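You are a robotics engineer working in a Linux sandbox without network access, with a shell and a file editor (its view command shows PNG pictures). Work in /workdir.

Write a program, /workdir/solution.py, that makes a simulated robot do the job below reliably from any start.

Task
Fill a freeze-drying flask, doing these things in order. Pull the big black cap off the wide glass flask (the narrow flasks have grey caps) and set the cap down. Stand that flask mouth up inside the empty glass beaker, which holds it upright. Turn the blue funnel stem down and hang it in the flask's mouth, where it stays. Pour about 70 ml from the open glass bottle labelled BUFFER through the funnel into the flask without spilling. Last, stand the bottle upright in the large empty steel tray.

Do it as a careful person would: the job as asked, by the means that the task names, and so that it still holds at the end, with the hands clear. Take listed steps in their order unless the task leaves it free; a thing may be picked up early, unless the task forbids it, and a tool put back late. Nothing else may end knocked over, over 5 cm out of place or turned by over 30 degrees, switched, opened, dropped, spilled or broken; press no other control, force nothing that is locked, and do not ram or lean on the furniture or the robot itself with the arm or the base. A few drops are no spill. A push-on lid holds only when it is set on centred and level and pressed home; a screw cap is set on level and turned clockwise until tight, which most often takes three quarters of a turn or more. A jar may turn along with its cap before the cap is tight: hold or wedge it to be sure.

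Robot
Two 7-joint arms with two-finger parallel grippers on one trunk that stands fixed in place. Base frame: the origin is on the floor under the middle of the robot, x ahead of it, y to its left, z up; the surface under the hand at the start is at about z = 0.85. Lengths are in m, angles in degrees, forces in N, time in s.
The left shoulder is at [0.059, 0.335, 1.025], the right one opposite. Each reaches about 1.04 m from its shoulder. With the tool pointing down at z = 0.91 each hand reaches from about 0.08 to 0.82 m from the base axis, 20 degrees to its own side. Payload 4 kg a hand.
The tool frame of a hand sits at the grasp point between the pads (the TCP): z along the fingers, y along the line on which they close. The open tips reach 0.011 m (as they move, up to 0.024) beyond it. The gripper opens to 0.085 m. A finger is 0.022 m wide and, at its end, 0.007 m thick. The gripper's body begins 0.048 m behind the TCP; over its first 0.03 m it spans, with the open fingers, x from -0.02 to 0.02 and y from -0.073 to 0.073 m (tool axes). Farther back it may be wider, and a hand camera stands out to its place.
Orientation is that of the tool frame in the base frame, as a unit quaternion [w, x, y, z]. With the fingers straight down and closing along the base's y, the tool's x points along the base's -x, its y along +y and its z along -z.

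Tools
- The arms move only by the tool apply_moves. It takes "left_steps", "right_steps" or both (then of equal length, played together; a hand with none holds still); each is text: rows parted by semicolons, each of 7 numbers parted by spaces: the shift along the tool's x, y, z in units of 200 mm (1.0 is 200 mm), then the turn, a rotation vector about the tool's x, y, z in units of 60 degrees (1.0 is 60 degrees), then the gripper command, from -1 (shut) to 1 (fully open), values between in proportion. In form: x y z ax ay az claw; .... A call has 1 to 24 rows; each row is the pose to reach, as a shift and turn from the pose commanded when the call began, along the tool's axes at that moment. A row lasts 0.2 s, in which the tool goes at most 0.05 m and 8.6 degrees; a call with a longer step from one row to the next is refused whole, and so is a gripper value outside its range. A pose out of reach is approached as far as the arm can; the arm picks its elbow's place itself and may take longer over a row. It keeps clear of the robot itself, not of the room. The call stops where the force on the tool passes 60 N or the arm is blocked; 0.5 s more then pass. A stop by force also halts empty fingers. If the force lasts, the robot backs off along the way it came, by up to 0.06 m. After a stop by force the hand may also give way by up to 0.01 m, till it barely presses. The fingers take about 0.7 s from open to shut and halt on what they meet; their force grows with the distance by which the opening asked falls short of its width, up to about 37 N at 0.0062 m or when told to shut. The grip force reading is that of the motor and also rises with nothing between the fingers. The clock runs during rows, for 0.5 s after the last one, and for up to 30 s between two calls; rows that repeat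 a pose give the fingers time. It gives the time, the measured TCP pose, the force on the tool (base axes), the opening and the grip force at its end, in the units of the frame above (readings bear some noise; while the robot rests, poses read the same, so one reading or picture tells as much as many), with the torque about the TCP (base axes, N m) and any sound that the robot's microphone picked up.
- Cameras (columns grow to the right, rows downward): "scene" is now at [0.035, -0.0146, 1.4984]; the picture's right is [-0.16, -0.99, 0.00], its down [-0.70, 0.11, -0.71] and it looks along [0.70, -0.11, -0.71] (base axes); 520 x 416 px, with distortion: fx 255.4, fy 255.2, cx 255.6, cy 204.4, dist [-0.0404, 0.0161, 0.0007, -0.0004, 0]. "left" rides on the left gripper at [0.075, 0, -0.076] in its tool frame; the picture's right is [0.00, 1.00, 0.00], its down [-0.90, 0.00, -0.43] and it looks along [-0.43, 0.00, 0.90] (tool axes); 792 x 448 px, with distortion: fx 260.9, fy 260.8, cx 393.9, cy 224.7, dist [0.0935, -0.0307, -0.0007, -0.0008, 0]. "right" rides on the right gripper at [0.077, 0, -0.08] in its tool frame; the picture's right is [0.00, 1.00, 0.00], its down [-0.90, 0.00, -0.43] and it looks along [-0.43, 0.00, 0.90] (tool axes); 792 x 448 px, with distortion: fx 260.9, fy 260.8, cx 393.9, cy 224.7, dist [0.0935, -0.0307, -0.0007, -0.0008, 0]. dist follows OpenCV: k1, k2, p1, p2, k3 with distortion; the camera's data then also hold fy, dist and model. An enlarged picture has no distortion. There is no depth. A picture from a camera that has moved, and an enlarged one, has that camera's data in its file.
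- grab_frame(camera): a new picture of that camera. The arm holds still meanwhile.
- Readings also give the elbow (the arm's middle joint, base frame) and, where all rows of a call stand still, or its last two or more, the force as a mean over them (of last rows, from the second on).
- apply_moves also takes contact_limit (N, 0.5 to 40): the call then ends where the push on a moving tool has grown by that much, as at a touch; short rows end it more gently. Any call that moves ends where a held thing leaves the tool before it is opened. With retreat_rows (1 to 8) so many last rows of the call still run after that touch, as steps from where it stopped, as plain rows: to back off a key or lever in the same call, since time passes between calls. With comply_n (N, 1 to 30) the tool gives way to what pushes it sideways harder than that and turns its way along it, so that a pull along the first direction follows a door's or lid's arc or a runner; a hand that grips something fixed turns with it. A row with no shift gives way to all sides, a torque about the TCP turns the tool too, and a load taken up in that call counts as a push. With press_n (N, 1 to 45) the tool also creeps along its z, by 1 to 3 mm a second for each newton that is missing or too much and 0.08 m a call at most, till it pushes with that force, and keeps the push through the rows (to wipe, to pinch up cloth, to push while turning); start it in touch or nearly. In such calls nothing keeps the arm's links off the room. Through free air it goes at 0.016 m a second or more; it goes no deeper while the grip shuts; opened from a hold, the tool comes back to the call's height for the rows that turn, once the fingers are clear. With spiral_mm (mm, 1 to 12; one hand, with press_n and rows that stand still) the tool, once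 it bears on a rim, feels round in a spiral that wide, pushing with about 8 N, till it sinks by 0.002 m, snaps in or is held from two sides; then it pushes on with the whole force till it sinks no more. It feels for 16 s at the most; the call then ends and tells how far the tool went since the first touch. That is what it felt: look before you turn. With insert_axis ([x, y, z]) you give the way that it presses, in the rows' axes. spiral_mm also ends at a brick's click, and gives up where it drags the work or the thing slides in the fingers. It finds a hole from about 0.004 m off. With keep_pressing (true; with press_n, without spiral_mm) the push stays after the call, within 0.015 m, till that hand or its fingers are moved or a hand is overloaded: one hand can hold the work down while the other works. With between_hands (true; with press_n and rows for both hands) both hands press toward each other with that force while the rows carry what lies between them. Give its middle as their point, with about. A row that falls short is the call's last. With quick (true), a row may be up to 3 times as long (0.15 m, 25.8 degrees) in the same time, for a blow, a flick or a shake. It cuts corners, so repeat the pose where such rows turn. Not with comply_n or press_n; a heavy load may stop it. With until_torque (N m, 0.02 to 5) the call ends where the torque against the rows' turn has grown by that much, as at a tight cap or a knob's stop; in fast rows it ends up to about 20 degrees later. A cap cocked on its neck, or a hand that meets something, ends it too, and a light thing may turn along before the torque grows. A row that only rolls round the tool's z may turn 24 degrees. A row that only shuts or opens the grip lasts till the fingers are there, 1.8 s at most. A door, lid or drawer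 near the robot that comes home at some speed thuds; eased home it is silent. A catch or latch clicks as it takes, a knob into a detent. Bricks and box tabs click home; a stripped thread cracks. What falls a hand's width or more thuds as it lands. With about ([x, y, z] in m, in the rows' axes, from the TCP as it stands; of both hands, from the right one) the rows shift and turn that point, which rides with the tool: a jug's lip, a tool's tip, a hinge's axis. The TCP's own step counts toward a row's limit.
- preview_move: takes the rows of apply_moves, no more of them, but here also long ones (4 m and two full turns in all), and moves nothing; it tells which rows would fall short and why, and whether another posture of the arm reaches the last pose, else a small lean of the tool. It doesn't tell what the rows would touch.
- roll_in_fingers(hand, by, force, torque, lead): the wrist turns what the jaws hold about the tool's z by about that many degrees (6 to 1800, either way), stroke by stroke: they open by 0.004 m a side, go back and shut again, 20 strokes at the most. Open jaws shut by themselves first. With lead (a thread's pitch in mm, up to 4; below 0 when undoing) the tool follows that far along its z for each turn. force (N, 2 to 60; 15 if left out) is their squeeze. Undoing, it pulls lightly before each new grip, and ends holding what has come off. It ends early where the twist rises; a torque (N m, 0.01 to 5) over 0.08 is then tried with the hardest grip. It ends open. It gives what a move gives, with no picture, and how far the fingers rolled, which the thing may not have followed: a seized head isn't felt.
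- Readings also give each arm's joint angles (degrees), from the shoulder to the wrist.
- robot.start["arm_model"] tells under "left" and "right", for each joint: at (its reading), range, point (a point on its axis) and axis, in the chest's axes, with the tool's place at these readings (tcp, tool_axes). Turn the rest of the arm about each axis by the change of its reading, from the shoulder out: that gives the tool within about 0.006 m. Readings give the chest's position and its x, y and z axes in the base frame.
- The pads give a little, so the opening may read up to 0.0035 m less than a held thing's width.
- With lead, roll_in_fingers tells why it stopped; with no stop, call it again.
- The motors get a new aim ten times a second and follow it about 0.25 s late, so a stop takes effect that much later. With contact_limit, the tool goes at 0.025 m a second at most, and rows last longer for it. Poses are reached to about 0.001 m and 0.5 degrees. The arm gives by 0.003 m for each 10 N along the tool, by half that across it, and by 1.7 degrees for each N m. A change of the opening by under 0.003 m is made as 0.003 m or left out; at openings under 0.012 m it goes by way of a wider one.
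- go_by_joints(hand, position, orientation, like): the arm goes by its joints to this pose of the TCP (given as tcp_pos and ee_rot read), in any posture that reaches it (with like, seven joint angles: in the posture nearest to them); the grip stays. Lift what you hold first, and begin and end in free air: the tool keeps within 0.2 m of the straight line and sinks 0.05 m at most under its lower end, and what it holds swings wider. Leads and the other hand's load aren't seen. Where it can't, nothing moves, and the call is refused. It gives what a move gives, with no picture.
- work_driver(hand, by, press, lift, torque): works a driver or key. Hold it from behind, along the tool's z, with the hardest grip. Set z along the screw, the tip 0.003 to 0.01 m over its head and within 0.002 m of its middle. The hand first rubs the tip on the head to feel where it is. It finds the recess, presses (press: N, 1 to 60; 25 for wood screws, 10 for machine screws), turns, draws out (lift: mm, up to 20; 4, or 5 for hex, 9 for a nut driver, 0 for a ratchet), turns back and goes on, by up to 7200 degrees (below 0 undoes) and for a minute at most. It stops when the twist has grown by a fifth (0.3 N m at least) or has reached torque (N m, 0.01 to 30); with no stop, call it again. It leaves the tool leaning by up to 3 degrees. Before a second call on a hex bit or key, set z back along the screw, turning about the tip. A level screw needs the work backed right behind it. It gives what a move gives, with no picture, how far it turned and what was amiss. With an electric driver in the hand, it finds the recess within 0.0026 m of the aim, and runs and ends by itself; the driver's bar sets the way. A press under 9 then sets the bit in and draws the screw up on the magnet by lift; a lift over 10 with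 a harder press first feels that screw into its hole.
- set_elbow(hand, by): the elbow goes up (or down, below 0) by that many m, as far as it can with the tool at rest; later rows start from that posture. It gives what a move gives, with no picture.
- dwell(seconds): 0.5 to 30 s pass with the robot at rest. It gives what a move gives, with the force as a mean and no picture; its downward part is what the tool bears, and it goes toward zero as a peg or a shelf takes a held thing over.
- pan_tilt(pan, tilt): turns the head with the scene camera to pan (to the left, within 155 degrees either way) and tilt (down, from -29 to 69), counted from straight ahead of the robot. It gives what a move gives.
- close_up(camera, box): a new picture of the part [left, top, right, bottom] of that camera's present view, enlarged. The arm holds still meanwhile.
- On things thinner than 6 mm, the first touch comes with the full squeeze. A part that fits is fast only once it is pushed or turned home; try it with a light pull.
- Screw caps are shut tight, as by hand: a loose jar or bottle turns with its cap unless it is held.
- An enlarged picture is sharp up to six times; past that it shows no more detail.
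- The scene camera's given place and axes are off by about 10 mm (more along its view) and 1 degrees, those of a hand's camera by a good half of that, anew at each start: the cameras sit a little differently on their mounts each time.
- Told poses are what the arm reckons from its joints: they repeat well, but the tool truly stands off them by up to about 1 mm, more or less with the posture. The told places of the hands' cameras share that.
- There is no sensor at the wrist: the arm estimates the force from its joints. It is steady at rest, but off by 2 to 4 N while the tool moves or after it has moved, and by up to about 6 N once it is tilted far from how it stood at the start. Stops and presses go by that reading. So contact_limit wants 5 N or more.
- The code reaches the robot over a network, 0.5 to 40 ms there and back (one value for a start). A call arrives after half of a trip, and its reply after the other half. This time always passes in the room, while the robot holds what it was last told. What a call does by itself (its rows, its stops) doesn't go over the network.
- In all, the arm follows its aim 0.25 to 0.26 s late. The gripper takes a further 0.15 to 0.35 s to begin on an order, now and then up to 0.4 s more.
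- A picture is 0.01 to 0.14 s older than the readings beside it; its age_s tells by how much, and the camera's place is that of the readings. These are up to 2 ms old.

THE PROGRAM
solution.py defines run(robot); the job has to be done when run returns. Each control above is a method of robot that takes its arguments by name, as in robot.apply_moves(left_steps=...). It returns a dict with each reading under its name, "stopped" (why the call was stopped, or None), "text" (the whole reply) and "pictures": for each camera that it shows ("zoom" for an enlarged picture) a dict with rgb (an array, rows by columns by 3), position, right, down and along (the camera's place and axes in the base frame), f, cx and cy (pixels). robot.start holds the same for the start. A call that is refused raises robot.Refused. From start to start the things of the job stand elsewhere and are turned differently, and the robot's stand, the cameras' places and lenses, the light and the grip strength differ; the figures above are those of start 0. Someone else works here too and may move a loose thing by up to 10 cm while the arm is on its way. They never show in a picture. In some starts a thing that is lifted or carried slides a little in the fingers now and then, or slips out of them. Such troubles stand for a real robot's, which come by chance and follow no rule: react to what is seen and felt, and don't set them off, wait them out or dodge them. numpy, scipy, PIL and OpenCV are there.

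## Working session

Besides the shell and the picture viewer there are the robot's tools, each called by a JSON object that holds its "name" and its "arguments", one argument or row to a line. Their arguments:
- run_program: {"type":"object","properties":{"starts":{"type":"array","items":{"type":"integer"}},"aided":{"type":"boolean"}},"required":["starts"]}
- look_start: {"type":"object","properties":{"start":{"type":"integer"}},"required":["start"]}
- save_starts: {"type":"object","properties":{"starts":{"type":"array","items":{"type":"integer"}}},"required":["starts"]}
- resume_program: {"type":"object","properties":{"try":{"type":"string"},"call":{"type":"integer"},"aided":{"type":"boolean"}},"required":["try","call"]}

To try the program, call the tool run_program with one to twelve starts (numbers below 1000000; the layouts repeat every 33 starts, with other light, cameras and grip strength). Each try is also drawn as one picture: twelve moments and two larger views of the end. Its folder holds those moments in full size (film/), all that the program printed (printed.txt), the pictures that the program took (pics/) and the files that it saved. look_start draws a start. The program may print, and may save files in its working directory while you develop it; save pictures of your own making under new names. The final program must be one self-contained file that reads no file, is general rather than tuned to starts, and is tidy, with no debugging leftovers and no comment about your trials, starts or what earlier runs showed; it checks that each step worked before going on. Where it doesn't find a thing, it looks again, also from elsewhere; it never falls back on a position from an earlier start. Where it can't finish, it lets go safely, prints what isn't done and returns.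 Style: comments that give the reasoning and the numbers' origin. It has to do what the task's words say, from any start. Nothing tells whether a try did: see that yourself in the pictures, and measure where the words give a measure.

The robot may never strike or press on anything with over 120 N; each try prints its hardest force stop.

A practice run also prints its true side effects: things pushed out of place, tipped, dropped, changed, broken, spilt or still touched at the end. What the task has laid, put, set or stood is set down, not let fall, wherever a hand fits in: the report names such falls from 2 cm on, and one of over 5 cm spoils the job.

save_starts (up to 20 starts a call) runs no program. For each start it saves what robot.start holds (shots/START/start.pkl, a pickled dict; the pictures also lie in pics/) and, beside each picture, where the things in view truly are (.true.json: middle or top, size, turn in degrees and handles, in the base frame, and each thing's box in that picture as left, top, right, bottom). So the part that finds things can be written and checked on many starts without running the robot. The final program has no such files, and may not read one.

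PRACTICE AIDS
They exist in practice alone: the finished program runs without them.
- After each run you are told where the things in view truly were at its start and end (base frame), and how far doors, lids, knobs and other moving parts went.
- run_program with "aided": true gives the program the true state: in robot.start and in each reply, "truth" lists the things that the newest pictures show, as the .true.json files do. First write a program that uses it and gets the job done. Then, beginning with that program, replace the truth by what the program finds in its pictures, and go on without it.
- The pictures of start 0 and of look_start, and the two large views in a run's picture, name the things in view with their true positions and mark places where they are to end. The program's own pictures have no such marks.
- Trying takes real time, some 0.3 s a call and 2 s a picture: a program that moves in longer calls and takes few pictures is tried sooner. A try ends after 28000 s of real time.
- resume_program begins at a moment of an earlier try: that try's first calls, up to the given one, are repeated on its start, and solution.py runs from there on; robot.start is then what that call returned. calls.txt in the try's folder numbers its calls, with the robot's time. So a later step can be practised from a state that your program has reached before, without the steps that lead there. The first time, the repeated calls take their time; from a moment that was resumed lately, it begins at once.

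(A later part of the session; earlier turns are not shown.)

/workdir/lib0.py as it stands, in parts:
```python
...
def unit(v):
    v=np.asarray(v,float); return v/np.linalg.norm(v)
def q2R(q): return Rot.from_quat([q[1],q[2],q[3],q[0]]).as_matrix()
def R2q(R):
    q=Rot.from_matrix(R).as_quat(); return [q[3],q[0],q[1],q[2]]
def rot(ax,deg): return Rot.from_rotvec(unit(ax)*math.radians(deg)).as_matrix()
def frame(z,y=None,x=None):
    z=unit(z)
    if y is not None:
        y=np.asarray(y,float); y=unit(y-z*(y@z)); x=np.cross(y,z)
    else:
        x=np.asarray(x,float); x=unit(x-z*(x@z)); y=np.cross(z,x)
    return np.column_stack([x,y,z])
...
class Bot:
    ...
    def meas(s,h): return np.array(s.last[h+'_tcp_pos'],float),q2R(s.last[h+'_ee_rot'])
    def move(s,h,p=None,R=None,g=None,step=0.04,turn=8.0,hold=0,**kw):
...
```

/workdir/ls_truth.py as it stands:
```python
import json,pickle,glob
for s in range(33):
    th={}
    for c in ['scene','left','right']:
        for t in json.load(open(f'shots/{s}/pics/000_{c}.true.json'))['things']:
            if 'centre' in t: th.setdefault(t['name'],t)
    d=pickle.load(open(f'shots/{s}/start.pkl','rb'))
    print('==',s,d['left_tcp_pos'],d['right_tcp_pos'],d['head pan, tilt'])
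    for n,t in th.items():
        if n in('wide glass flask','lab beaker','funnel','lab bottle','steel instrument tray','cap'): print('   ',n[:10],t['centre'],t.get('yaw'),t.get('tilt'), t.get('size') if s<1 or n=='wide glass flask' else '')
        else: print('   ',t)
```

```bash
cd /workdir; ls runs/003_start0 runs/003_start0/pics runs/003_start0/film; cat runs/003_start0/calls.txt | cut -c1-200; cat > sheet.py <<'E'
import sys,cv2,numpy as np
# usage: sheet.py out cols width files...
out=sys.argv[1]; cols=int(sys.argv[2]); W=int(sys.argv[3]); fs=sys.argv[4:]
ims=[]
for f in fs:
    im=cv2.imread(f); s=W/im.shape[1]; im=cv2.resize(im,None,fx=s,fy=s,interpolation=cv2.INTER_AREA if s<1 else cv2.INTER_CUBIC)
    im=im[:,:W]; im=np.pad(im,((0,0),(0,W-im.shape[1]),(0,0)))
    cv2.putText(im,'/'.join(f.split('/')[-3::2]),(3,13),0,0.45,(0,255,255),1); ims.append(im)
rows=[]
for i in range(0,len(ims),cols):
    r=ims[i:i+cols]; H=max(a.shape[0] for a in r)
    r=[np.pad(a,((0,H-a.shape[0]),(0,0),(0,0))) for a in r]
    while len(r)<cols: r.append(np.zeros((H,W,3),np.uint8))
    rows.append(np.hstack(r))
cv2.imwrite(out,np.vstack(rows))
E
python3 -c "
import cv2,glob
for f in sorted(glob.glob('runs/003_start0/pics/*.png')): print(f,cv2.imread(f).shape)"; head -c 3000 runs/003_start0/printed.txt
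```

```text
runs/003_start0:
calls.txt
film
film.png
pics
printed.txt
solution.py

runs/003_start0/film:
00_0s.png
01_0s.png
02_5s.png
03_5s.png
04_5s.png
05_9s.png
06_9s.png
07_16s.png
08_16s.png
09_16s.png
10_19s.png
11_19s.png

runs/003_start0/pics:
000_left.json
000_left.png
000_right.json
000_right.png
000_scene.json
000_scene.png
004_left.json
004_left.png
005_zoom.json
005_zoom.png
007_left.json
007_left.png
008_zoom.json
008_zoom.png
010_scene.json
010_scene.png
011_zoom.json
011_zoom.png
012_zoom.json
012_zoom.png
013_zoom.json
013_zoom.png
015_right.json
015_right.png
016_zoom.json
016_zoom.png
020_right.json
020_right.png
021_zoom.json
021_zoom.png
1 2.7 s apply_moves
2 5.3 s apply_moves
3 5.3 s grab_frame
4 5.3 s close_up
5 6.1 s apply_moves
6 6.1 s grab_frame
7 6.1 s close_up
8 9.4 s apply_moves
9 9.5 s grab_frame
10 9.5 s close_up
11 9.5 s close_up
12 9.5 s close_up
13 12.9 s apply_moves
14 12.9 s grab_frame
15 12.9 s close_up
16 16.2 s apply_moves
17 18.6 s apply_moves
18 18.6 s grab_frame
19 18.6 s close_up
runs/003_start0/pics/000_left.png (448, 792, 3)
runs/003_start0/pics/000_right.png (448, 792, 3)
runs/003_start0/pics/000_scene.png (416, 520, 3)
runs/003_start0/pics/004_left.png (448, 792, 3)
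runs/003_start0/pics/005_zoom.png (447, 792, 3)
runs/003_start0/pics/007_left.png (448, 792, 3)
runs/003_start0/pics/008_zoom.png (447, 792, 3)
runs/003_start0/pics/010_scene.png (416, 520, 3)
runs/003_start0/pics/011_zoom.png (417, 520, 3)
runs/003_start0/pics/012_zoom.png (417, 520, 3)
runs/003_start0/pics/013_zoom.png (417, 520, 3)
runs/003_start0/pics/015_right.png (448, 792, 3)
runs/003_start0/pics/016_zoom.png (447, 792, 3)
runs/003_start0/pics/020_right.png (448, 792, 3)
runs/003_start0/pics/021_zoom.png (447, 792, 3)
STOP time: 5.3
left_tcp_pos: [0.6637, 0.0982, 1.0657]
left_ee_rot: [0.001, 0.001, 1.0, -0.001]
left_force: [-0.6, -1.2, 0.7]
left_ft_torque: [0.17, -0.2, -0.08]
left_finger_gap: 0.0853
left_grasp_force: 0.2
left_joint angles: [20.3, 60.8, -24.5, 3.1, 23.7, 116.4, 158.3]
left_elbow: [0.4051, 0.2089, 1.2329]
left hand out of reach, approached as far as the arm can: row 9 (row 9: joint 4, 6 at its end (1 is at the shoulder); short by 0.006 m and 0.0 degrees)
right_tcp_pos: [0.3996, -0.4002, 1.2]
right_ee_rot: [0.001, 0.0, 1.0, 0.0]
right_force: [0.3, -0.2, -0.9]
right_ft_torque: [0.11, 0.01, -0.06]
right_finger_gap: 0.0853
right_grasp_force: 0.1
right_joint angles: [-64.9, 15.6, -74.0, 71.1, 15.4, 104.0, 175.4]
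right_elbow: [0.0962, -0.4308, 1.4321]
left joints allow a turn about the tool's z of: [10.0, -330.0]
chest position: [0.0001, 0.0002, 1.0247]
chest axes: [[1.0, 0.0, 0.0], [0.0, 1.0, 0.0], [0.0, 0.0, 1.0]]
head pan, tilt: [-9.1, 44.8]
time: 5.3
left_tcp_pos: [0.6637, 0.0982, 1.0657]
left_ee_rot: [0.001, 0.001, 1.0, -0.001]
left_force: [-0.6, -1.2, 0.7]
left_ft_torque: [0.17, -0.2, -0.08]
left_finger_gap: 0.0853
left_grasp_force: 0.2
left_joint angles: [20.3, 60.8, -24.5, 3.1, 23.7, 116.4, 158.3]
left_elbow: [0.4051, 0.2089, 1.2329]
left hand out of reach, approached as far as the arm can: row 9 (row 9: joint 4, 6 at its end (1 is at the shoulder); short by 0.006 m and 0.0 degrees)
right_tcp_pos: [0.3996, -0.4002, 1.2]
right_ee_rot: [0.001, 0.0, 1.0, 0.0]
right_force: [0.3, -0.2, -0.9]
right_ft_torque: [0.11, 0.01, -0.06]
right_finger_gap: 0.0853
right_grasp_force: 0.1
right_joint angles: [-64.9, 15.6, -74.0, 71.1, 15.4, 104.0, 175.4]
right_elbow: [0.0962, -0.4308, 1.4321]
left joints allow a turn about the tool's z of: [10.0, -330.0]
chest position: [0.0001, 0.0002, 1.0247]
chest axes: [[1.0, 0.0, 0.0], [0.0, 1.0, 0.0], [0.0, 0.0, 1.0]]
head pan, tilt: [-9.1, 44.8]
2.26 times; it has an f, cx and cy of its own {'position': array([0.5891, 0.0981, 1.1411]), 'right': array([ 2.0e-04,  1.0e+00, -1.9e-03]), 'down': array([9.030e-01, 7.000e-04, 4.296e-01]), 'along': array([ 0.4296, -0.0018, -0.903 ]), 'f': 590.6, 'cx': 391.1, 'cy': 211.8, 'age_s': 0.098}
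STOP time: 6.1
left_tcp_pos: [0.6639, 0.0987, 1.0647]
left_ee_rot: [0.0, 0.001, 1.0, 0.0]
left_force: [-0.8, -0.7, -0.1]
left_ft_torque: [0.06, -0.05, -0.09]
left_finger_gap: 0.0853
left_grasp_force: 0.0
left_joint angles: [20.3, 60.8, -24.4, 3.1, 23.7, 116.3, 158.3]
left_elbow: [0.405, 0.2089, 1.2321]
left hand out of reach, approached as far as the arm can: row 1 (row 1: joint 4, 6 at its end (1 is at the shoulder); short by 0.03 m and 6.0 degrees)
right_tcp_pos: [0.3996, -0.4003, 1.1999]
right_ee_rot: [0.0, 0.0, 1.0, 0.0]
right_force: [0.2, -0.3, -1.0]
right_ft_torque: [0.12, -0.01, -0.03]
right_finger_gap: 0.0853
right_grasp_force: 0.1
right_joint angles: [-64.9, 15.6, -73.9, 71.1, 15.4, 104.0, 175.4]
right_elbow: [0.096, -0.4321, 1.4321]
left joints allow a turn about the tool's z of: [10.0, 
```

```bash
cd /workdir; P=runs/003_start0/pics; python3 sheet.py tmp/a.png 2 792 $P/005_zoom.png $P/008_zoom.png $P/015_right.png $P/016_zoom.png $P/020_right.png $P/021_zoom.png; python3 sheet.py tmp/b.png 3 520 $P/011_zoom.png $P/012_zoom.png $P/013_zoom.png
```

```text
(no output)
```

View /workdir/tmp/a.png

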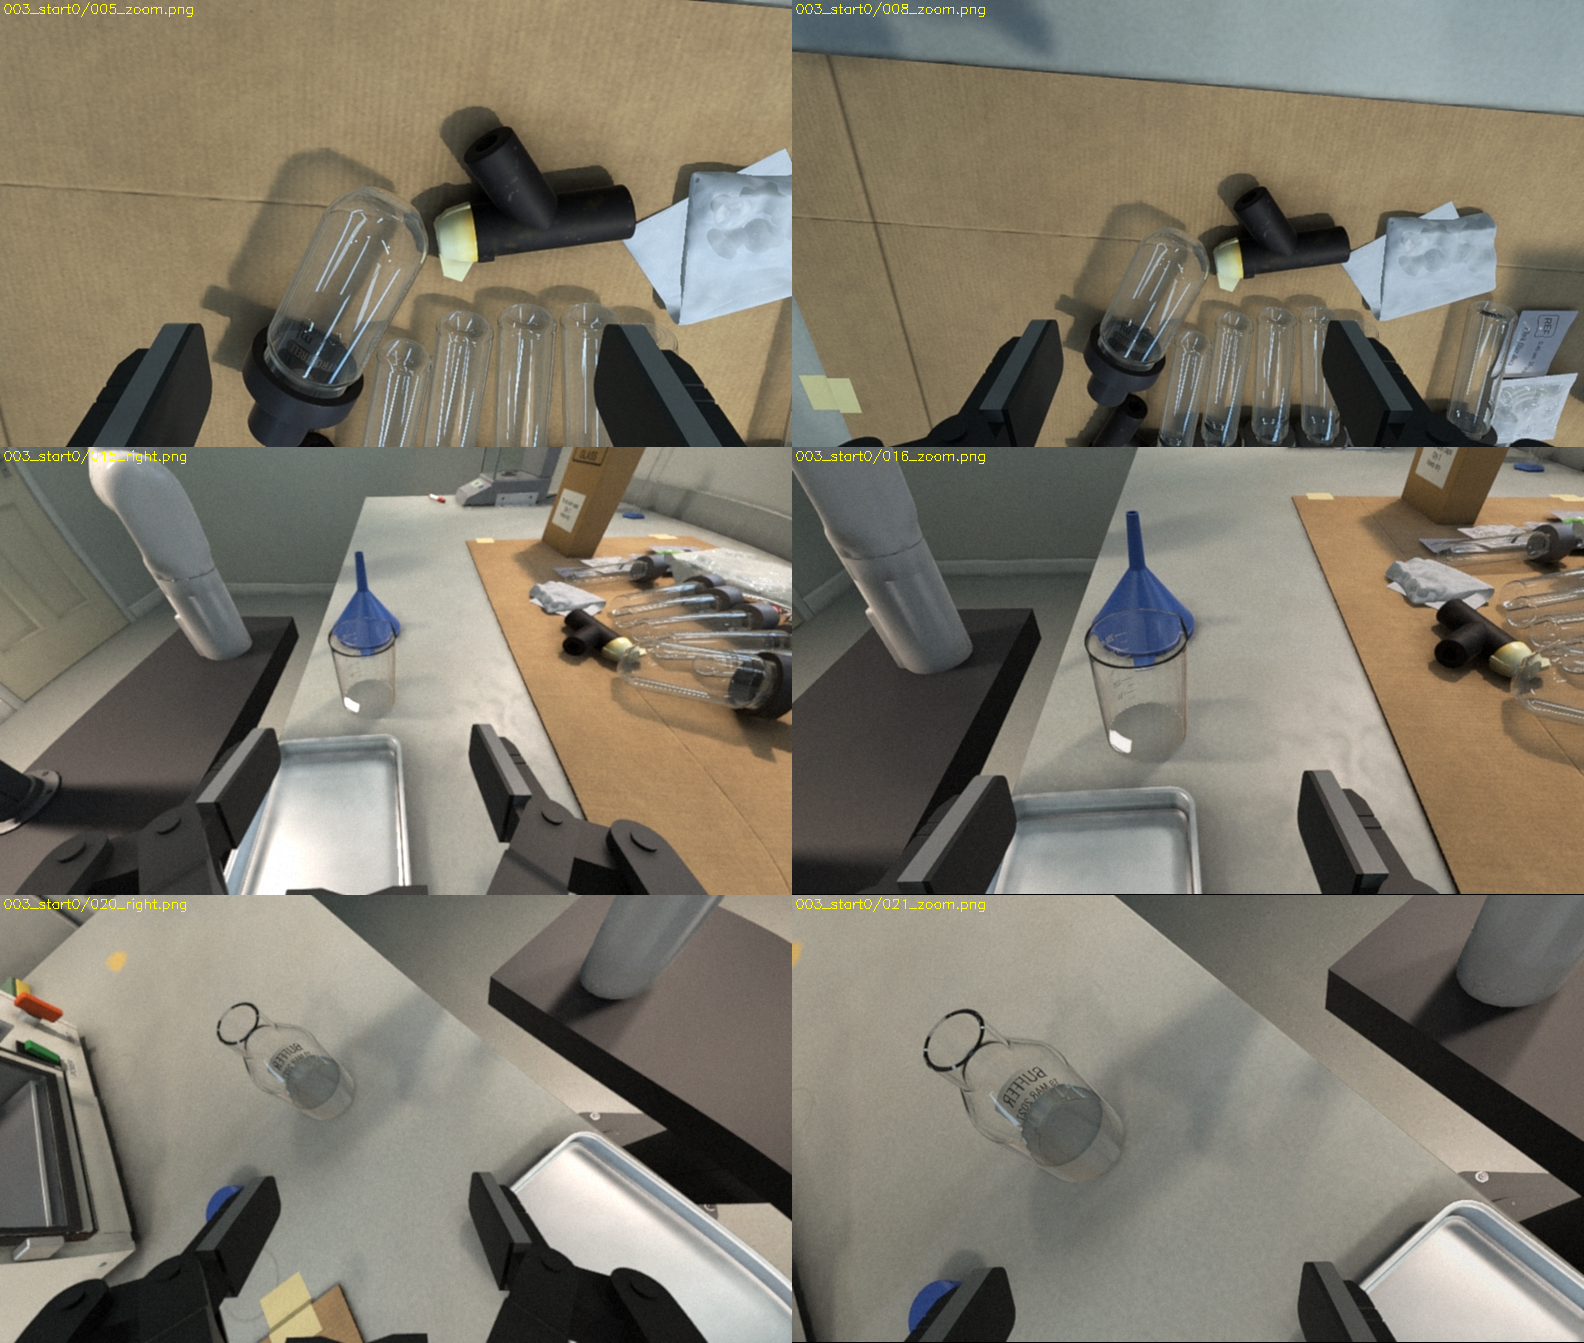

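View /workdir/tmp/b.png

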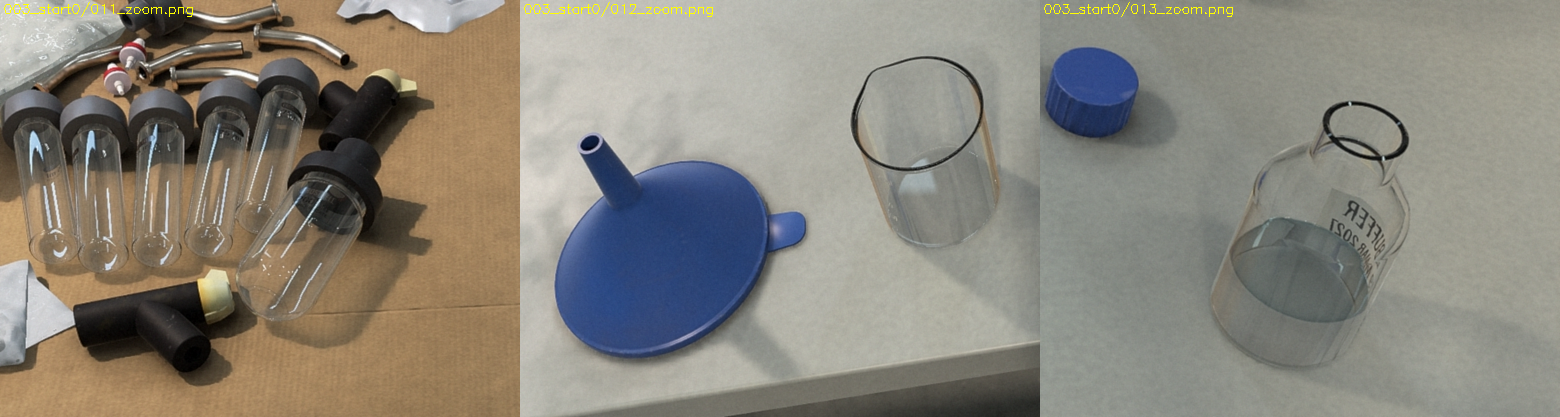

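View /workdir/runs/003_start0/film.png

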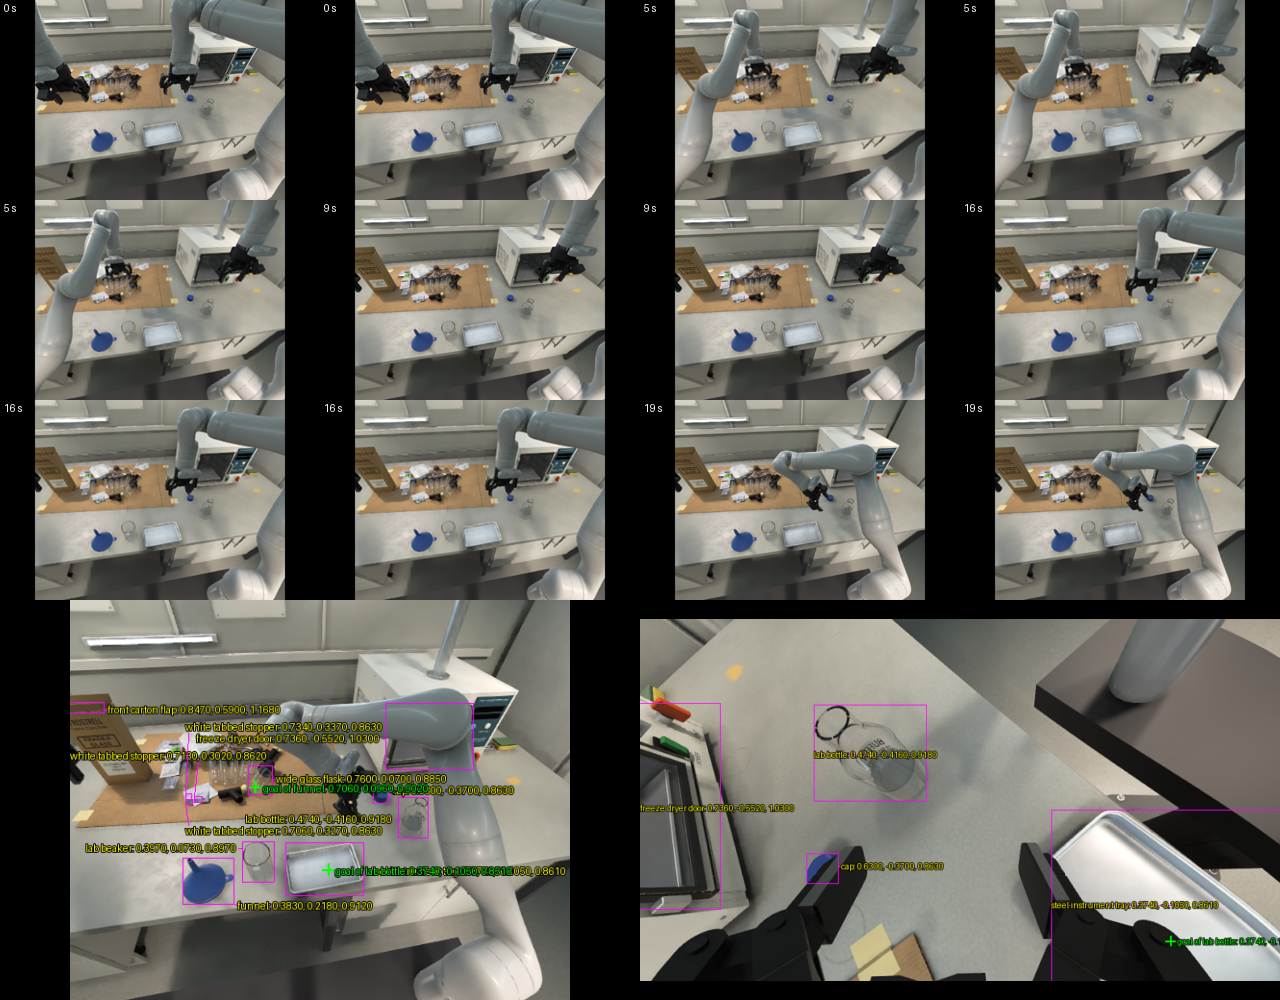

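```bash
cd /workdir
python3 - <<'E'
import pickle,numpy as np
from lib0 import *
np.set_printoptions(precision=4,suppress=True,linewidth=200)
for s in range(0,12):
    d=pickle.load(open(f'shots/{s}/start.pkl','rb'))
    o=[]
    for h in('left','right'):
        p=d['pictures'][h]; R=q2R(d[h+'_ee_rot']); t=np.array(d[h+'_tcp_pos'])
        o.append(f"{R.T@(p['position']-t)} {R.T@p['along']} f{p['f']} {p['cx']} {p['cy']} {p['dist'][:2]}")
    p=d['pictures']['scene']
    print(s,*o,p['position'],p['f'])
E
python3 - <<'E'
import cv2,numpy as np
ims=[cv2.imread(f'/workdir/shots/{s}/pics/000_{h}.png')[250:448,196:596] for s in range(6) for h in('left','right')]
cv2.imwrite('/workdir/tmp/a.png',np.vstack([np.hstack(ims[i*4:i*4+4]) for i in range(3)]))
E
```

```text
0 [ 0.0748 -0.0005 -0.0764] [-0.43    0.0003  0.9028] f260.9 393.9 224.7 [ 0.0935 -0.0307] [ 0.0767  0.0003 -0.0782] [-0.4298  0.0011  0.9029] f260.9 393.9 224.7 [ 0.0935 -0.0307] [ 0.035  -0.0146  1.4984] 255.4
1 [ 0.0772  0.0005 -0.0805] [-0.4299 -0.0007  0.9028] f260.9 393.9 224.7 [ 0.0935 -0.0307] [ 0.0773  0.     -0.0787] [-0.4297 -0.0001  0.903 ] f260.9 393.9 224.7 [ 0.0935 -0.0307] [ 0.0345 -0.002   1.4958] 218.3
2 [ 0.0768 -0.0004 -0.0803] [-0.4311  0.0005  0.9023] f260.9 393.9 224.7 [ 0.0935 -0.0307] [ 0.0769  0.0005 -0.0786] [-0.431   0.0004  0.9024] f260.9 393.9 224.7 [ 0.0935 -0.0307] [ 0.028  -0.0151  1.4886] 247.8
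3 [ 0.0777 -0.0002 -0.0803] [-0.4314  0.0006  0.9022] f260.9 393.9 224.7 [ 0.0935 -0.0307] [ 0.0768 -0.0006 -0.0791] [-0.431   0.0013  0.9024] f260.9 393.9 224.7 [ 0.0935 -0.0307] [ 0.0271 -0.0131  1.487 ] 248.4
4 [ 0.0764  0.0002 -0.0804] [-0.4289  0.0002  0.9033] f260.9 393.9 224.7 [ 0.0935 -0.0307] [ 0.0771  0.0005 -0.0782] [-0.4288  0.0014  0.9034] f260.9 393.9 224.7 [ 0.0935 -0.0307] [ 0.0344 -0.0013  1.4957] 233.8
5 [ 0.0775 -0.0002 -0.0808] [-0.4283  0.0012  0.9036] f260.9 393.9 224.7 [ 0.0935 -0.0307] [ 0.0763 -0.0005 -0.0788] [-0.4286  0.002   0.9035] f260.9 393.9 224.7 [ 0.0935 -0.0307] [ 0.0317 -0.0033  1.4919] 230.3
6 [ 0.0764 -0.0002 -0.0805] [-0.4305  0.0003  0.9026] f260.9 393.9 224.7 [ 0.0935 -0.0307] [ 0.0773  0.0004 -0.0783] [-0.4316  0.0002  0.9021] f260.9 393.9 224.7 [ 0.0935 -0.0307] [ 0.0273 -0.0051  1.4861] 233.5
7 [ 0.0769  0.0002 -0.0802] [-0.4315  0.0014  0.9021] f260.9 393.9 224.7 [ 0.0935 -0.0307] [ 0.0778 -0.0003 -0.0785] [-0.4316  0.0024  0.902 ] f260.9 393.9 224.7 [ 0.0935 -0.0307] [ 0.0299 -0.0146  1.4909] 225.0
8 [ 0.077   0.0006 -0.0806] [-0.4299 -0.      0.9029] f260.9 393.9 224.7 [ 0.0935 -0.0307] [ 0.0774 -0.0004 -0.0786] [-0.4303  0.0001  0.9026] f260.9 393.9 224.7 [ 0.0935 -0.0307] [ 0.0324 -0.009   1.4933] 247.8
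9 [ 0.0766  0.0007 -0.0803] [-0.4308 -0.0003  0.9025] f260.9 393.9 224.7 [ 0.0935 -0.0307] [ 0.0774 -0.0003 -0.0787] [-0.4307  0.      0.9025] f260.9 393.9 224.7 [ 0.0935 -0.0307] [ 0.0315 -0.0123  1.4926] 266.2
10 [ 0.0773  0.0004 -0.0803] [-0.4298  0.002   0.903 ] f260.9 393.9 224.7 [ 0.0935 -0.0307] [ 0.0773 -0.0004 -0.0787] [-0.4295  0.0015  0.903 ] f260.9 393.9 224.7 [ 0.0935 -0.0307] [0.039  0.0053 1.5037] 202.6
11 [ 0.0774 -0.0005 -0.0801] [-0.4299 -0.0008  0.9029] f260.9 393.9 224.7 [ 0.0935 -0.0307] [ 0.0767 -0.0001 -0.0788] [-0.4301  0.0007  0.9028] f260.9 393.9 224.7 [ 0.0935 -0.0307] [0.028  0.0126 1.4881] 266.0
```

View /workdir/tmp/a.png

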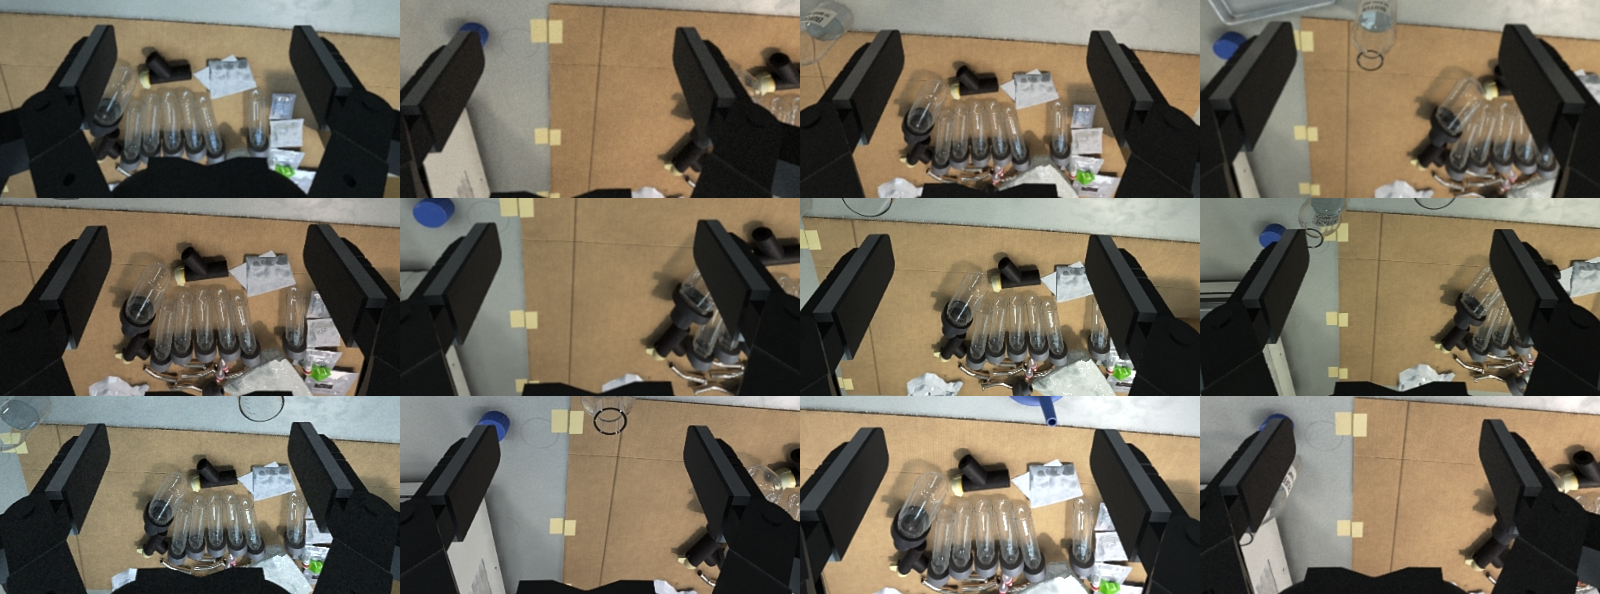

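```bash
cd /workdir; cat > kin.py <<'E'
import numpy as np, math
from lib0 import *
L1,L2,L3=0.421,0.3143,0.3095
SH={'left':np.array([0.06,0.33,1.025]),'right':np.array([0.06,-0.33,1.025])}
SGN={'left':np.array([-1,1,1,1,1,1,1]),'right':np.array([1,1,-1,1,-1,1,-1])}
LO=np.array([-175,-126,-175,2,-175,-117,-175.]);HI=np.array([175,126,175,145,175,117,175.])
def Rz(a):
    c,s=np.cos(a),np.sin(a);o=np.zeros_like(c);return np.stack([c,-s,o,s,c,o,o,o,o+1],-1).reshape(np.shape(a)+(3,3))
def Ry(a):
    c,s=np.cos(a),np.sin(a);o=np.zeros_like(c);return np.stack([c,o,s,o,o+1,o,-s,o,c],-1).reshape(np.shape(a)+(3,3))
def fk(h,j):
    q=np.radians(np.asarray(j,float)*SGN[h])
    A=Rz(q[0])@Ry(q[1]); E=SH[h]+L1*A[:,2]; B=A@Rz(q[2])@Ry(q[3]); W=E+L2*B[:,2]
    C=B@Rz(q[4])@Ry(q[5])@Rz(q[6]+np.pi); return W+L3*C[:,2],C,E,W
PSI=np.radians(np.arange(-180,180,5.))
def ik(h,p,R,psi=PSI):
    """all postures: (4,len(psi),7), elbow"""
    W=p-L3*R[:,2]; d=W-SH[h]; D=np.linalg.norm(d)
    if D>L1+L2-1e-4 or D<0.12: return None,None
    u=d/D; a=(L1*L1-L2*L2+D*D)/(2*D); r=math.sqrt(L1*L1-a*a)
    up=unit(np.array([0,0,1.])-u*u[2]); sd=np.cross(up,u)*(1 if h=='left' else -1)
    E=a*u+r*(np.cos(psi)[:,None]*up+np.sin(psi)[:,None]*sd)
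    e=E/L1; f=(d-E)/L2; out=[]
    for s2 in(1,-1):
        q2=s2*np.arccos(np.clip(e[:,2],-1,1)); q1=np.arctan2(s2*e[:,1],s2*e[:,0])
        A=Rz(q1)@Ry(q2); fl=np.einsum('nji,nj->ni',A,f)
        q3=np.arctan2(fl[:,1],fl[:,0]); q4=np.arccos(np.clip(fl[:,2],-1,1))
        B=A@Rz(q3)@Ry(q4); M=np.einsum('nji,jk->nik',B,R@Rz(np.pi))
        for s6 in(1,-1):
            q6=s6*np.arccos(np.clip(M[:,2,2],-1,1)); q5=np.arctan2(s6*M[:,1,2],s6*M[:,0,2]); q7=np.arctan2(s6*M[:,2,1],-s6*M[:,2,0])
            out.append(np.degrees(np.stack([q1,q2,q3,q4,q5,q6,q7],1))*SGN[h])
    return np.array(out),E+SH[h]
def margin(J): return np.minimum(J-LO,HI-J).min(-1)
def report(h,p,R,name=''):
    J,E=ik(h,np.asarray(p,float),R)
    if J is None: print(name,'out of reach'); return
    m=margin(J); m[:,E[:,2]<1.0]=-99
    for b in(0,1):
        ok=np.degrees(PSI[m[b]>3]); k=np.argmax(np.minimum(m[b],25)-0.05*abs(np.degrees(PSI)-20))
        if len(ok): print(name,h,'br',b,'psi',ok.min().round(),ok.max().round(),'best',np.degrees(PSI[k]).round(),J[b,k].round())
        else: print(name,h,'br',b,'none')
def tool(head,pitch,roll=0):
    """heading deg, pitch below the horizontal, camera on top"""
    return rot([0,0,1],head)@rot([0,1,0],pitch)@frame([1,0,0],x=[0,0,1])@rot([0,0,1],roll)
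if __name__=='__main__':
    np.set_printoptions(precision=3,suppress=True,linewidth=200)
    print(fk('left',[-12.3, 5.9, -31.2, 77.2, 3.1, 97.6, 161.8])); print(fk('right',[-49.6, 52.6, -60.6, 119.8, -48.0, 41.4, 131.9]),q2R([-0.424, 0.567, 0.568, 0.42]))
    for x,y in((.71,.12),(.81,.02)):
        for pit in(70,60,50): report('left',[x-.01,y,.885],tool(-26,pit),f'flask {x} {pit}')
    report('left',[.45,.05,1.12],tool(-90,30),'hand')
    report('right',[.45,-.03,1.165],tool(90,30),'hand')
    report('right',[.45,-.03,1.165],tool(90,30,90),'hand')
E
python3 kin.py
```

```text
(array([0.399, 0.241, 1.177]), array([[-1.   ,  0.003,  0.002],
       [ 0.003,  1.   , -0.   ],
       [-0.002, -0.   , -1.   ]]), array([0.102, 0.339, 1.444]), array([0.398, 0.241, 1.486]))
(array([ 0.428, -0.102,  0.99 ]), array([[ 0.002,  1.   , -0.005],
       [ 0.288,  0.005,  0.958],
       [ 0.958, -0.003, -0.288]]), array([ 0.277, -0.585,  1.281]), array([ 0.43 , -0.398,  1.079])) [[ 0.002  1.    -0.005]
 [ 0.288  0.005  0.958]
 [ 0.958 -0.004 -0.288]]
flask 0.71 70 left br 0 psi -120.0 120.0 best 20.0 [  3.  47. -27.  75.  25.  44.  -8.]
flask 0.71 70 left br 1 psi -120.0 120.0 best -20.0 [  31.   47.   27.   75.  147.  -46. -149.]
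flask 0.71 60 left br 0 psi -115.0 115.0 best 20.0 [ -1.  43. -29.  88.  34.  26. -17.]
flask 0.71 60 left br 1 psi -115.0 115.0 best 35.0 [ -11.   49.  -48.   88. -123.  -35.  147.]
flask 0.71 50 left br 0 psi -105.0 105.0 best 20.0 [ -4.  42. -30.  98.  74.  11. -56.]
flask 0.71 50 left br 1 psi -105.0 105.0 best 20.0 [  -4.   42.  -30.   98. -106.  -11.  124.]
flask 0.81 70 left br 0 psi -170.0 170.0 best 20.0 [ 18.  66. -21.  29.  20.  67.  -2.]
flask 0.81 70 left br 1 psi -160.0 135.0 best -75.0 [  34.   75.   78.   29.  101.  -79. -160.]
flask 0.81 60 left br 0 psi -125.0 125.0 best 20.0 [ 13.  58. -23.  53.  25.  43.  -9.]
flask 0.81 60 left br 1 psi -125.0 125.0 best -40.0 [  38.   62.   45.   53.  125.  -51. -150.]
flask 0.81 50 left br 0 psi -110.0 110.0 best 20.0 [ 10.  54. -25.  68.  39.  23. -23.]
flask 0.81 50 left br 1 psi -110.0 110.0 best 30.0 [   5.   57.  -36.   68. -124.  -28.  147.]
hand left br 0 psi -45.0 145.0 best 20.0 [-35.  22. -50. 103. -50.  59. 105.]
hand left br 1 psi -45.0 120.0 best 20.0 [-35.  22. -50. 103. 130. -59. -75.]
hand right br 0 psi -45.0 165.0 best 20.0 [-36.  20. -54.  98. -49.  62.  96.]
hand right br 1 psi -45.0 115.0 best 20.0 [-36.  20. -54.  98. 131. -62. -84.]
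hand right br 0 psi -45.0 165.0 best 20.0 [-36.  20. -54.  98. -49.  62.   6.]
hand right br 1 psi -45.0 165.0 best 90.0 [ -41.   62. -116.   98. -146.  -53.  116.]
```

```bash
cd /workdir; cat > exp2.py <<'E'
import pickle,time
def run(robot):
    b=Bot(robot); log=[]
    def snap(h,tag,box=None):
        r=robot.grab_frame(camera=h) if box is None else robot.close_up(camera=h,box=box)
        pic=r['pictures'][h if box is None else 'zoom']
        log.append(dict(h=h,tag=tag,pic=pic,pose=b.meas(h) if h!='scene' else None,truth=r.get('truth')))
        return r
    def jump(h,p,R):
        J,E=ik(h,np.array(p,float),R); m=margin(J[0]); k=np.argmax(np.minimum(m,25)-0.1*abs(np.degrees(PSI)-20))
        b.last=robot.go_by_joints(hand=h,position=list(map(float,p)),orientation=list(map(float,R2q(R))),like=list(map(float,J[0,k])))
        b.cmd[h]=(np.array(p,float),R); print('jump',J[0,k].round(),b.last[h+'_joint angles'],b.last['time'],b.last[h+'_tcp_pos'])
    def go(h,p,R):
        b.move(h,p,R); print(h,np.round(p,3),b.last[h+'_joint angles'],b.last[h+'_tcp_pos'],b.last['time'])
    t0=time.time()
    jump('right',[0.45,-0.40,1.2],tool(0,70))
    jump('left',[0.55,0.15,1.15],tool(0,70))
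    r=robot.preview_move(left_steps='0 0 0.5 0 0 0 1; 0 0 2.5 0 0 0 1'); print(r.keys(), r['text'])
    r=snap('left','cal'); print(r.keys(), r['text'])
    for p,R in(([0.62,0.2,1.05],tool(-26,50)),([0.74,0.07,1.08],tool(-26,60)),([0.72,0.12,1.1],tool(-80,65)),([0.68,0.05,1.1],tool(40,65))):
        go('left',p,R); snap('left','cal'); snap('left','z',[246,100,546,300])
    go('left',[0.68,0.2,1.1],tool(-60,60))
    go('left',[0.72,0.22,0.98],tool(-100,35)); snap('left','cal'); snap('left','z',[246,100,546,300])
    go('left',[0.60,0.25,1.15],tool(-60,60))
    go('left',[0.42,0.16,1.12],tool(0,65)); snap('left','cal'); snap('left','z',[246,100,546,300])
    go('left',[0.52,0.45,1.12],tool(-90,45))
    go('left',[0.50,0.40,0.93],tool(-110,10)); snap('left','cal'); snap('left','z',[246,30,546,250])
    go('left',[0.50,0.45,1.15],tool(-45,60))
    for p,R in(([0.50,-0.42,1.12],tool(0,65)),([0.55,-0.2,1.15],tool(0,65)),([0.66,-0.05,1.1],tool(20,55)),([0.70,0.0,1.1],tool(80,60)),([0.5,0.05,1.12],tool(-30,70)),([0.45,-0.1,1.1],tool(90,40)),([0.45,-0.1,0.94],tool(100,10))):
        go('right',p,R); snap('right','cal')
    snap('right','z',[246,30,546,250])
    go('right',[0.45,-0.2,1.15],tool(90,30))
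    go('right',[0.47,-0.58,1.15],tool(60,30))
    go('right',[0.43,-0.55,0.93],tool(70,10)); snap('right','cal'); snap('right','z',[196,0,596,250])
    pickle.dump(log,open('log.pkl','wb')); print(time.time()-t0)
E
mk(){ cat lib0.py > solution.py; sed '/^if __name__/,$d; /^from lib0/d' kin.py >> solution.py; cat $1 >> solution.py; }; mk exp2.py
```

```text
(no output)
```

{"name": "run_program", "arguments": {
  "starts": [0],
  "aided": true
}}

```text
start 0: the program ran to its end; ended at 71 s after 49 calls; force stops 0; side effects: none; picture: runs/004_start0/film.png
truly, at the start (base frame, m): wide glass flask middle [0.76, 0.07, 0.885], turned -116.0 degrees; lab beaker middle [0.397, 0.073, 0.897], turned -139.0 degrees; funnel middle [0.383, 0.218, 0.912], turned -85.0 degrees; lab bottle middle [0.474, -0.416, 0.918], turned 4.0 degrees; steel instrument tray top [0.374, -0.105, 0.851], turned 92.0 degrees; steel instrument tray middle [0.374, -0.105, 0.861], turned 92.0 degrees; cap middle [0.63, -0.37, 0.863], turned -90.0 degrees
truly, at the end (base frame, m): wide glass flask middle [0.76, 0.07, 0.885], turned -116.0 degrees; lab beaker middle [0.397, 0.073, 0.897], turned -139.0 degrees; funnel middle [0.383, 0.218, 0.912], turned -85.0 degrees; lab bottle middle [0.474, -0.416, 0.918], turned 4.0 degrees; steel instrument tray top [0.374, -0.105, 0.851], turned 92.0 degrees; cap middle [0.63, -0.37, 0.863], turned -90.0 degrees; freeze dryer door middle [0.736, -0.552, 1.03], turned to 0.0 degrees (shut 0.0, open 115.0); freeze dryer power switch middle [0.742, -0.72, 0.92], turned to 11.0 degrees (shut 11.0, open -11.0); front carton flap middle [0.847, 0.59, 1.168], turned to 104.0 degrees (shut 0.0, open 180.0); white tabbed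 stopper middle [0.706, 0.327, 0.863], turned 53.0 degrees; white tabbed stopper middle [0.713, 0.302, 0.862], turned -10.0 degrees; vent valve middle [0.724, -0.8, 0.928], turned to 0.0 degrees (shut 0.0, open 90.0); white tabbed stopper middle [0.734, 0.337, 0.863], turned 75.0 degrees; white tabbed stopper middle [0.726, 0.32, 0.863], turned -11.0 degrees; cool key middle [0.745, -0.733, 1.062], slid to -0.0 (shut 0.0, open 0.002); white tabbed stopper middle [0.718, 0.281, 0.865], turned 115.0 degrees
truly, parts that move: freeze dryer door turns from 0 (shut) to 115 (open) degrees: 0 at the start, 0 to 0 on the way, 0 at the end; valve knob turns from 0 (shut) to 180 (open) degrees: -0 at the start, -0 to -0 on the way, -0 at the end; cool key slides from 0 (shut) to 2 (open) mm: -0 at the start, -0 to -0 on the way, -0 at the end; valve knob turns from 0 (shut) to 180 (open) degrees: -0 at the start, -0 to -0 on the way, -0 at the end; valve knob turns from 0 (shut) to 180 (open) degrees: 0 at the start, 0 to 0 on the way, 0 at the end; vacuum key slides from 0 (shut) to 2 (open) mm: -0 at the start, -0 to -0 on the way, -0 at the end; freeze dryer power switch turns from 11 (shut) to -11 (open) degrees: 11 at the start, 11 to 11 on the way, 11 at the end; vent valve turns from 0 (shut) to 90 (open) degrees: 0 at the start, 0 to 0 on the way, 0 at the end
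504] 38.3
left [0.42 0.16 1.12] [-57.4, -17.2, -70.3, 100.4, -11.0, 61.1, -12.5] [0.4202, 0.1603, 1.1195] 40.6
left [0.52 0.45 1.12] [-46.1, 39.3, -21.4, 55.6, -27.4, 107.4, 113.0] [0.5198, 0.4497, 1.1198] 44.1
left [0.5  0.4  0.93] [-43.9, 73.5, -28.0, 55.0, -27.7, 114.1, 132.0] [0.5004, 0.3993, 0.9305] 45.8
left [0.5  0.45 1.15] [-45.9, 13.0, -14.4, 80.7, -26.3, 80.6, 79.9] [0.4999, 0.4506, 1.1495] 48.6
right [ 0.5  -0.42  1.12] [-84.8, 13.4, -82.7, 95.0, 13.0, 58.6, 1.0] [0.4996, -0.4195, 1.12] 49.7
right [ 0.55 -0.2   1.15] [-25.7, 18.8, -64.4, 80.9, 32.7, 71.2, -39.8] [0.5503, -0.1995, 1.1499] 51.6
right [ 0.66 -0.05  1.1 ] [-4.4, 35.5, -58.3, 73.7, 50.1, 57.0, -37.5] [0.6599, -0.0499, 1.0993] 53.2
right [0.7 0.  1.1] [8.7, 60.6, -75.1, 17.7, 43.2, 94.0, 47.3] [0.7002, 0.0004, 1.0995] 55.4
right [0.5  0.05 1.12] [38.4, 38.7, -33.3, 45.8, 40.7, 99.7, -88.7] [0.4997, 0.0502, 1.12] 58.9
right [ 0.45 -0.1   1.1 ] [-46.3, 62.8, -109.6, 99.3, 33.6, 58.8, 33.4] [0.4506, -0.1006, 1.0996] 62.7
STOP time: 64.4
left_tcp_pos: [0.5003, 0.4489, 1.1501]
left_ee_rot: [0.098, 0.892, -0.37, 0.239]
left_force: [0.5, 1.4, 0.2]
left_ft_torque: [-0.23, 0.06, -0.13]
left_finger_gap: 0.0853
left_grasp_force: 0.0
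left_joint angles: [-45.9, 12.8, -14.5, 80.9, -26.4, 80.4, 80.0]
left_elbow: [0.12, 0.3999, 1.435]
right_tcp_pos: [0.4508, -0.1026, 0.9696]
right_ee_rot: [-0.461, 0.502, 0.604, 0.413]
right_force: [1.2, -0.9, 0.8]
right_ft_torque: [-0.2, 0.28, 0.15]
right_finger_gap: 0.0853
right_grasp_force: 0.1
right_joint angles: [-48.4, 101.2, -103.5, 106.3, 39.7, 51.6, 58.6]
right_elbow: [0.325, -0.648, 0.949]
right joints allow a turn about the tool's z of: [320.0, -140.0]
the right forearm leant on something, up to 45 N
chest position: [-0.0001, 0.0004, 1.0247]
chest axes: [[1.0, 0.0, 0.0002], [0.0, 1.0, -0.0002], [-0.0002, 0.0002, 1.0]]
head pan, tilt: [-9.1, 44.8]
hardest press of base, trunk or arm so far: 44 N
stops so far: 1
stopped in row 5 (right hand): the arm was blocked (forearm on something outside); the commanded pose is now the measured one
right [ 0.45 -0.1   0.94] [-48.4, 101.2, -103.5, 106.3, 39.7, 51.6, 58.6] [0.4508, -0.1026, 0.9696] 64.4
right [ 0.45 -0.2   1.15] [-58.2, 70.4, -117.4, 94.1, 26.2, 69.0, 42.5] [0.4517, -0.1998, 1.149] 66.3
right [ 0.47 -0.58  1.15] [-83.8, 76.5, -120.2, 63.5, 32.6, 96.2, 55.3] [0.4714, -0.58, 1.1489] 69.0
right [ 0.43 -0.55  0.93] [-89.4, 110.5, -114.7, 77.0, 36.0, 94.3, 72.4] [0.4299, -0.5498, 0.9295] 70.7
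45.359631299972534
```

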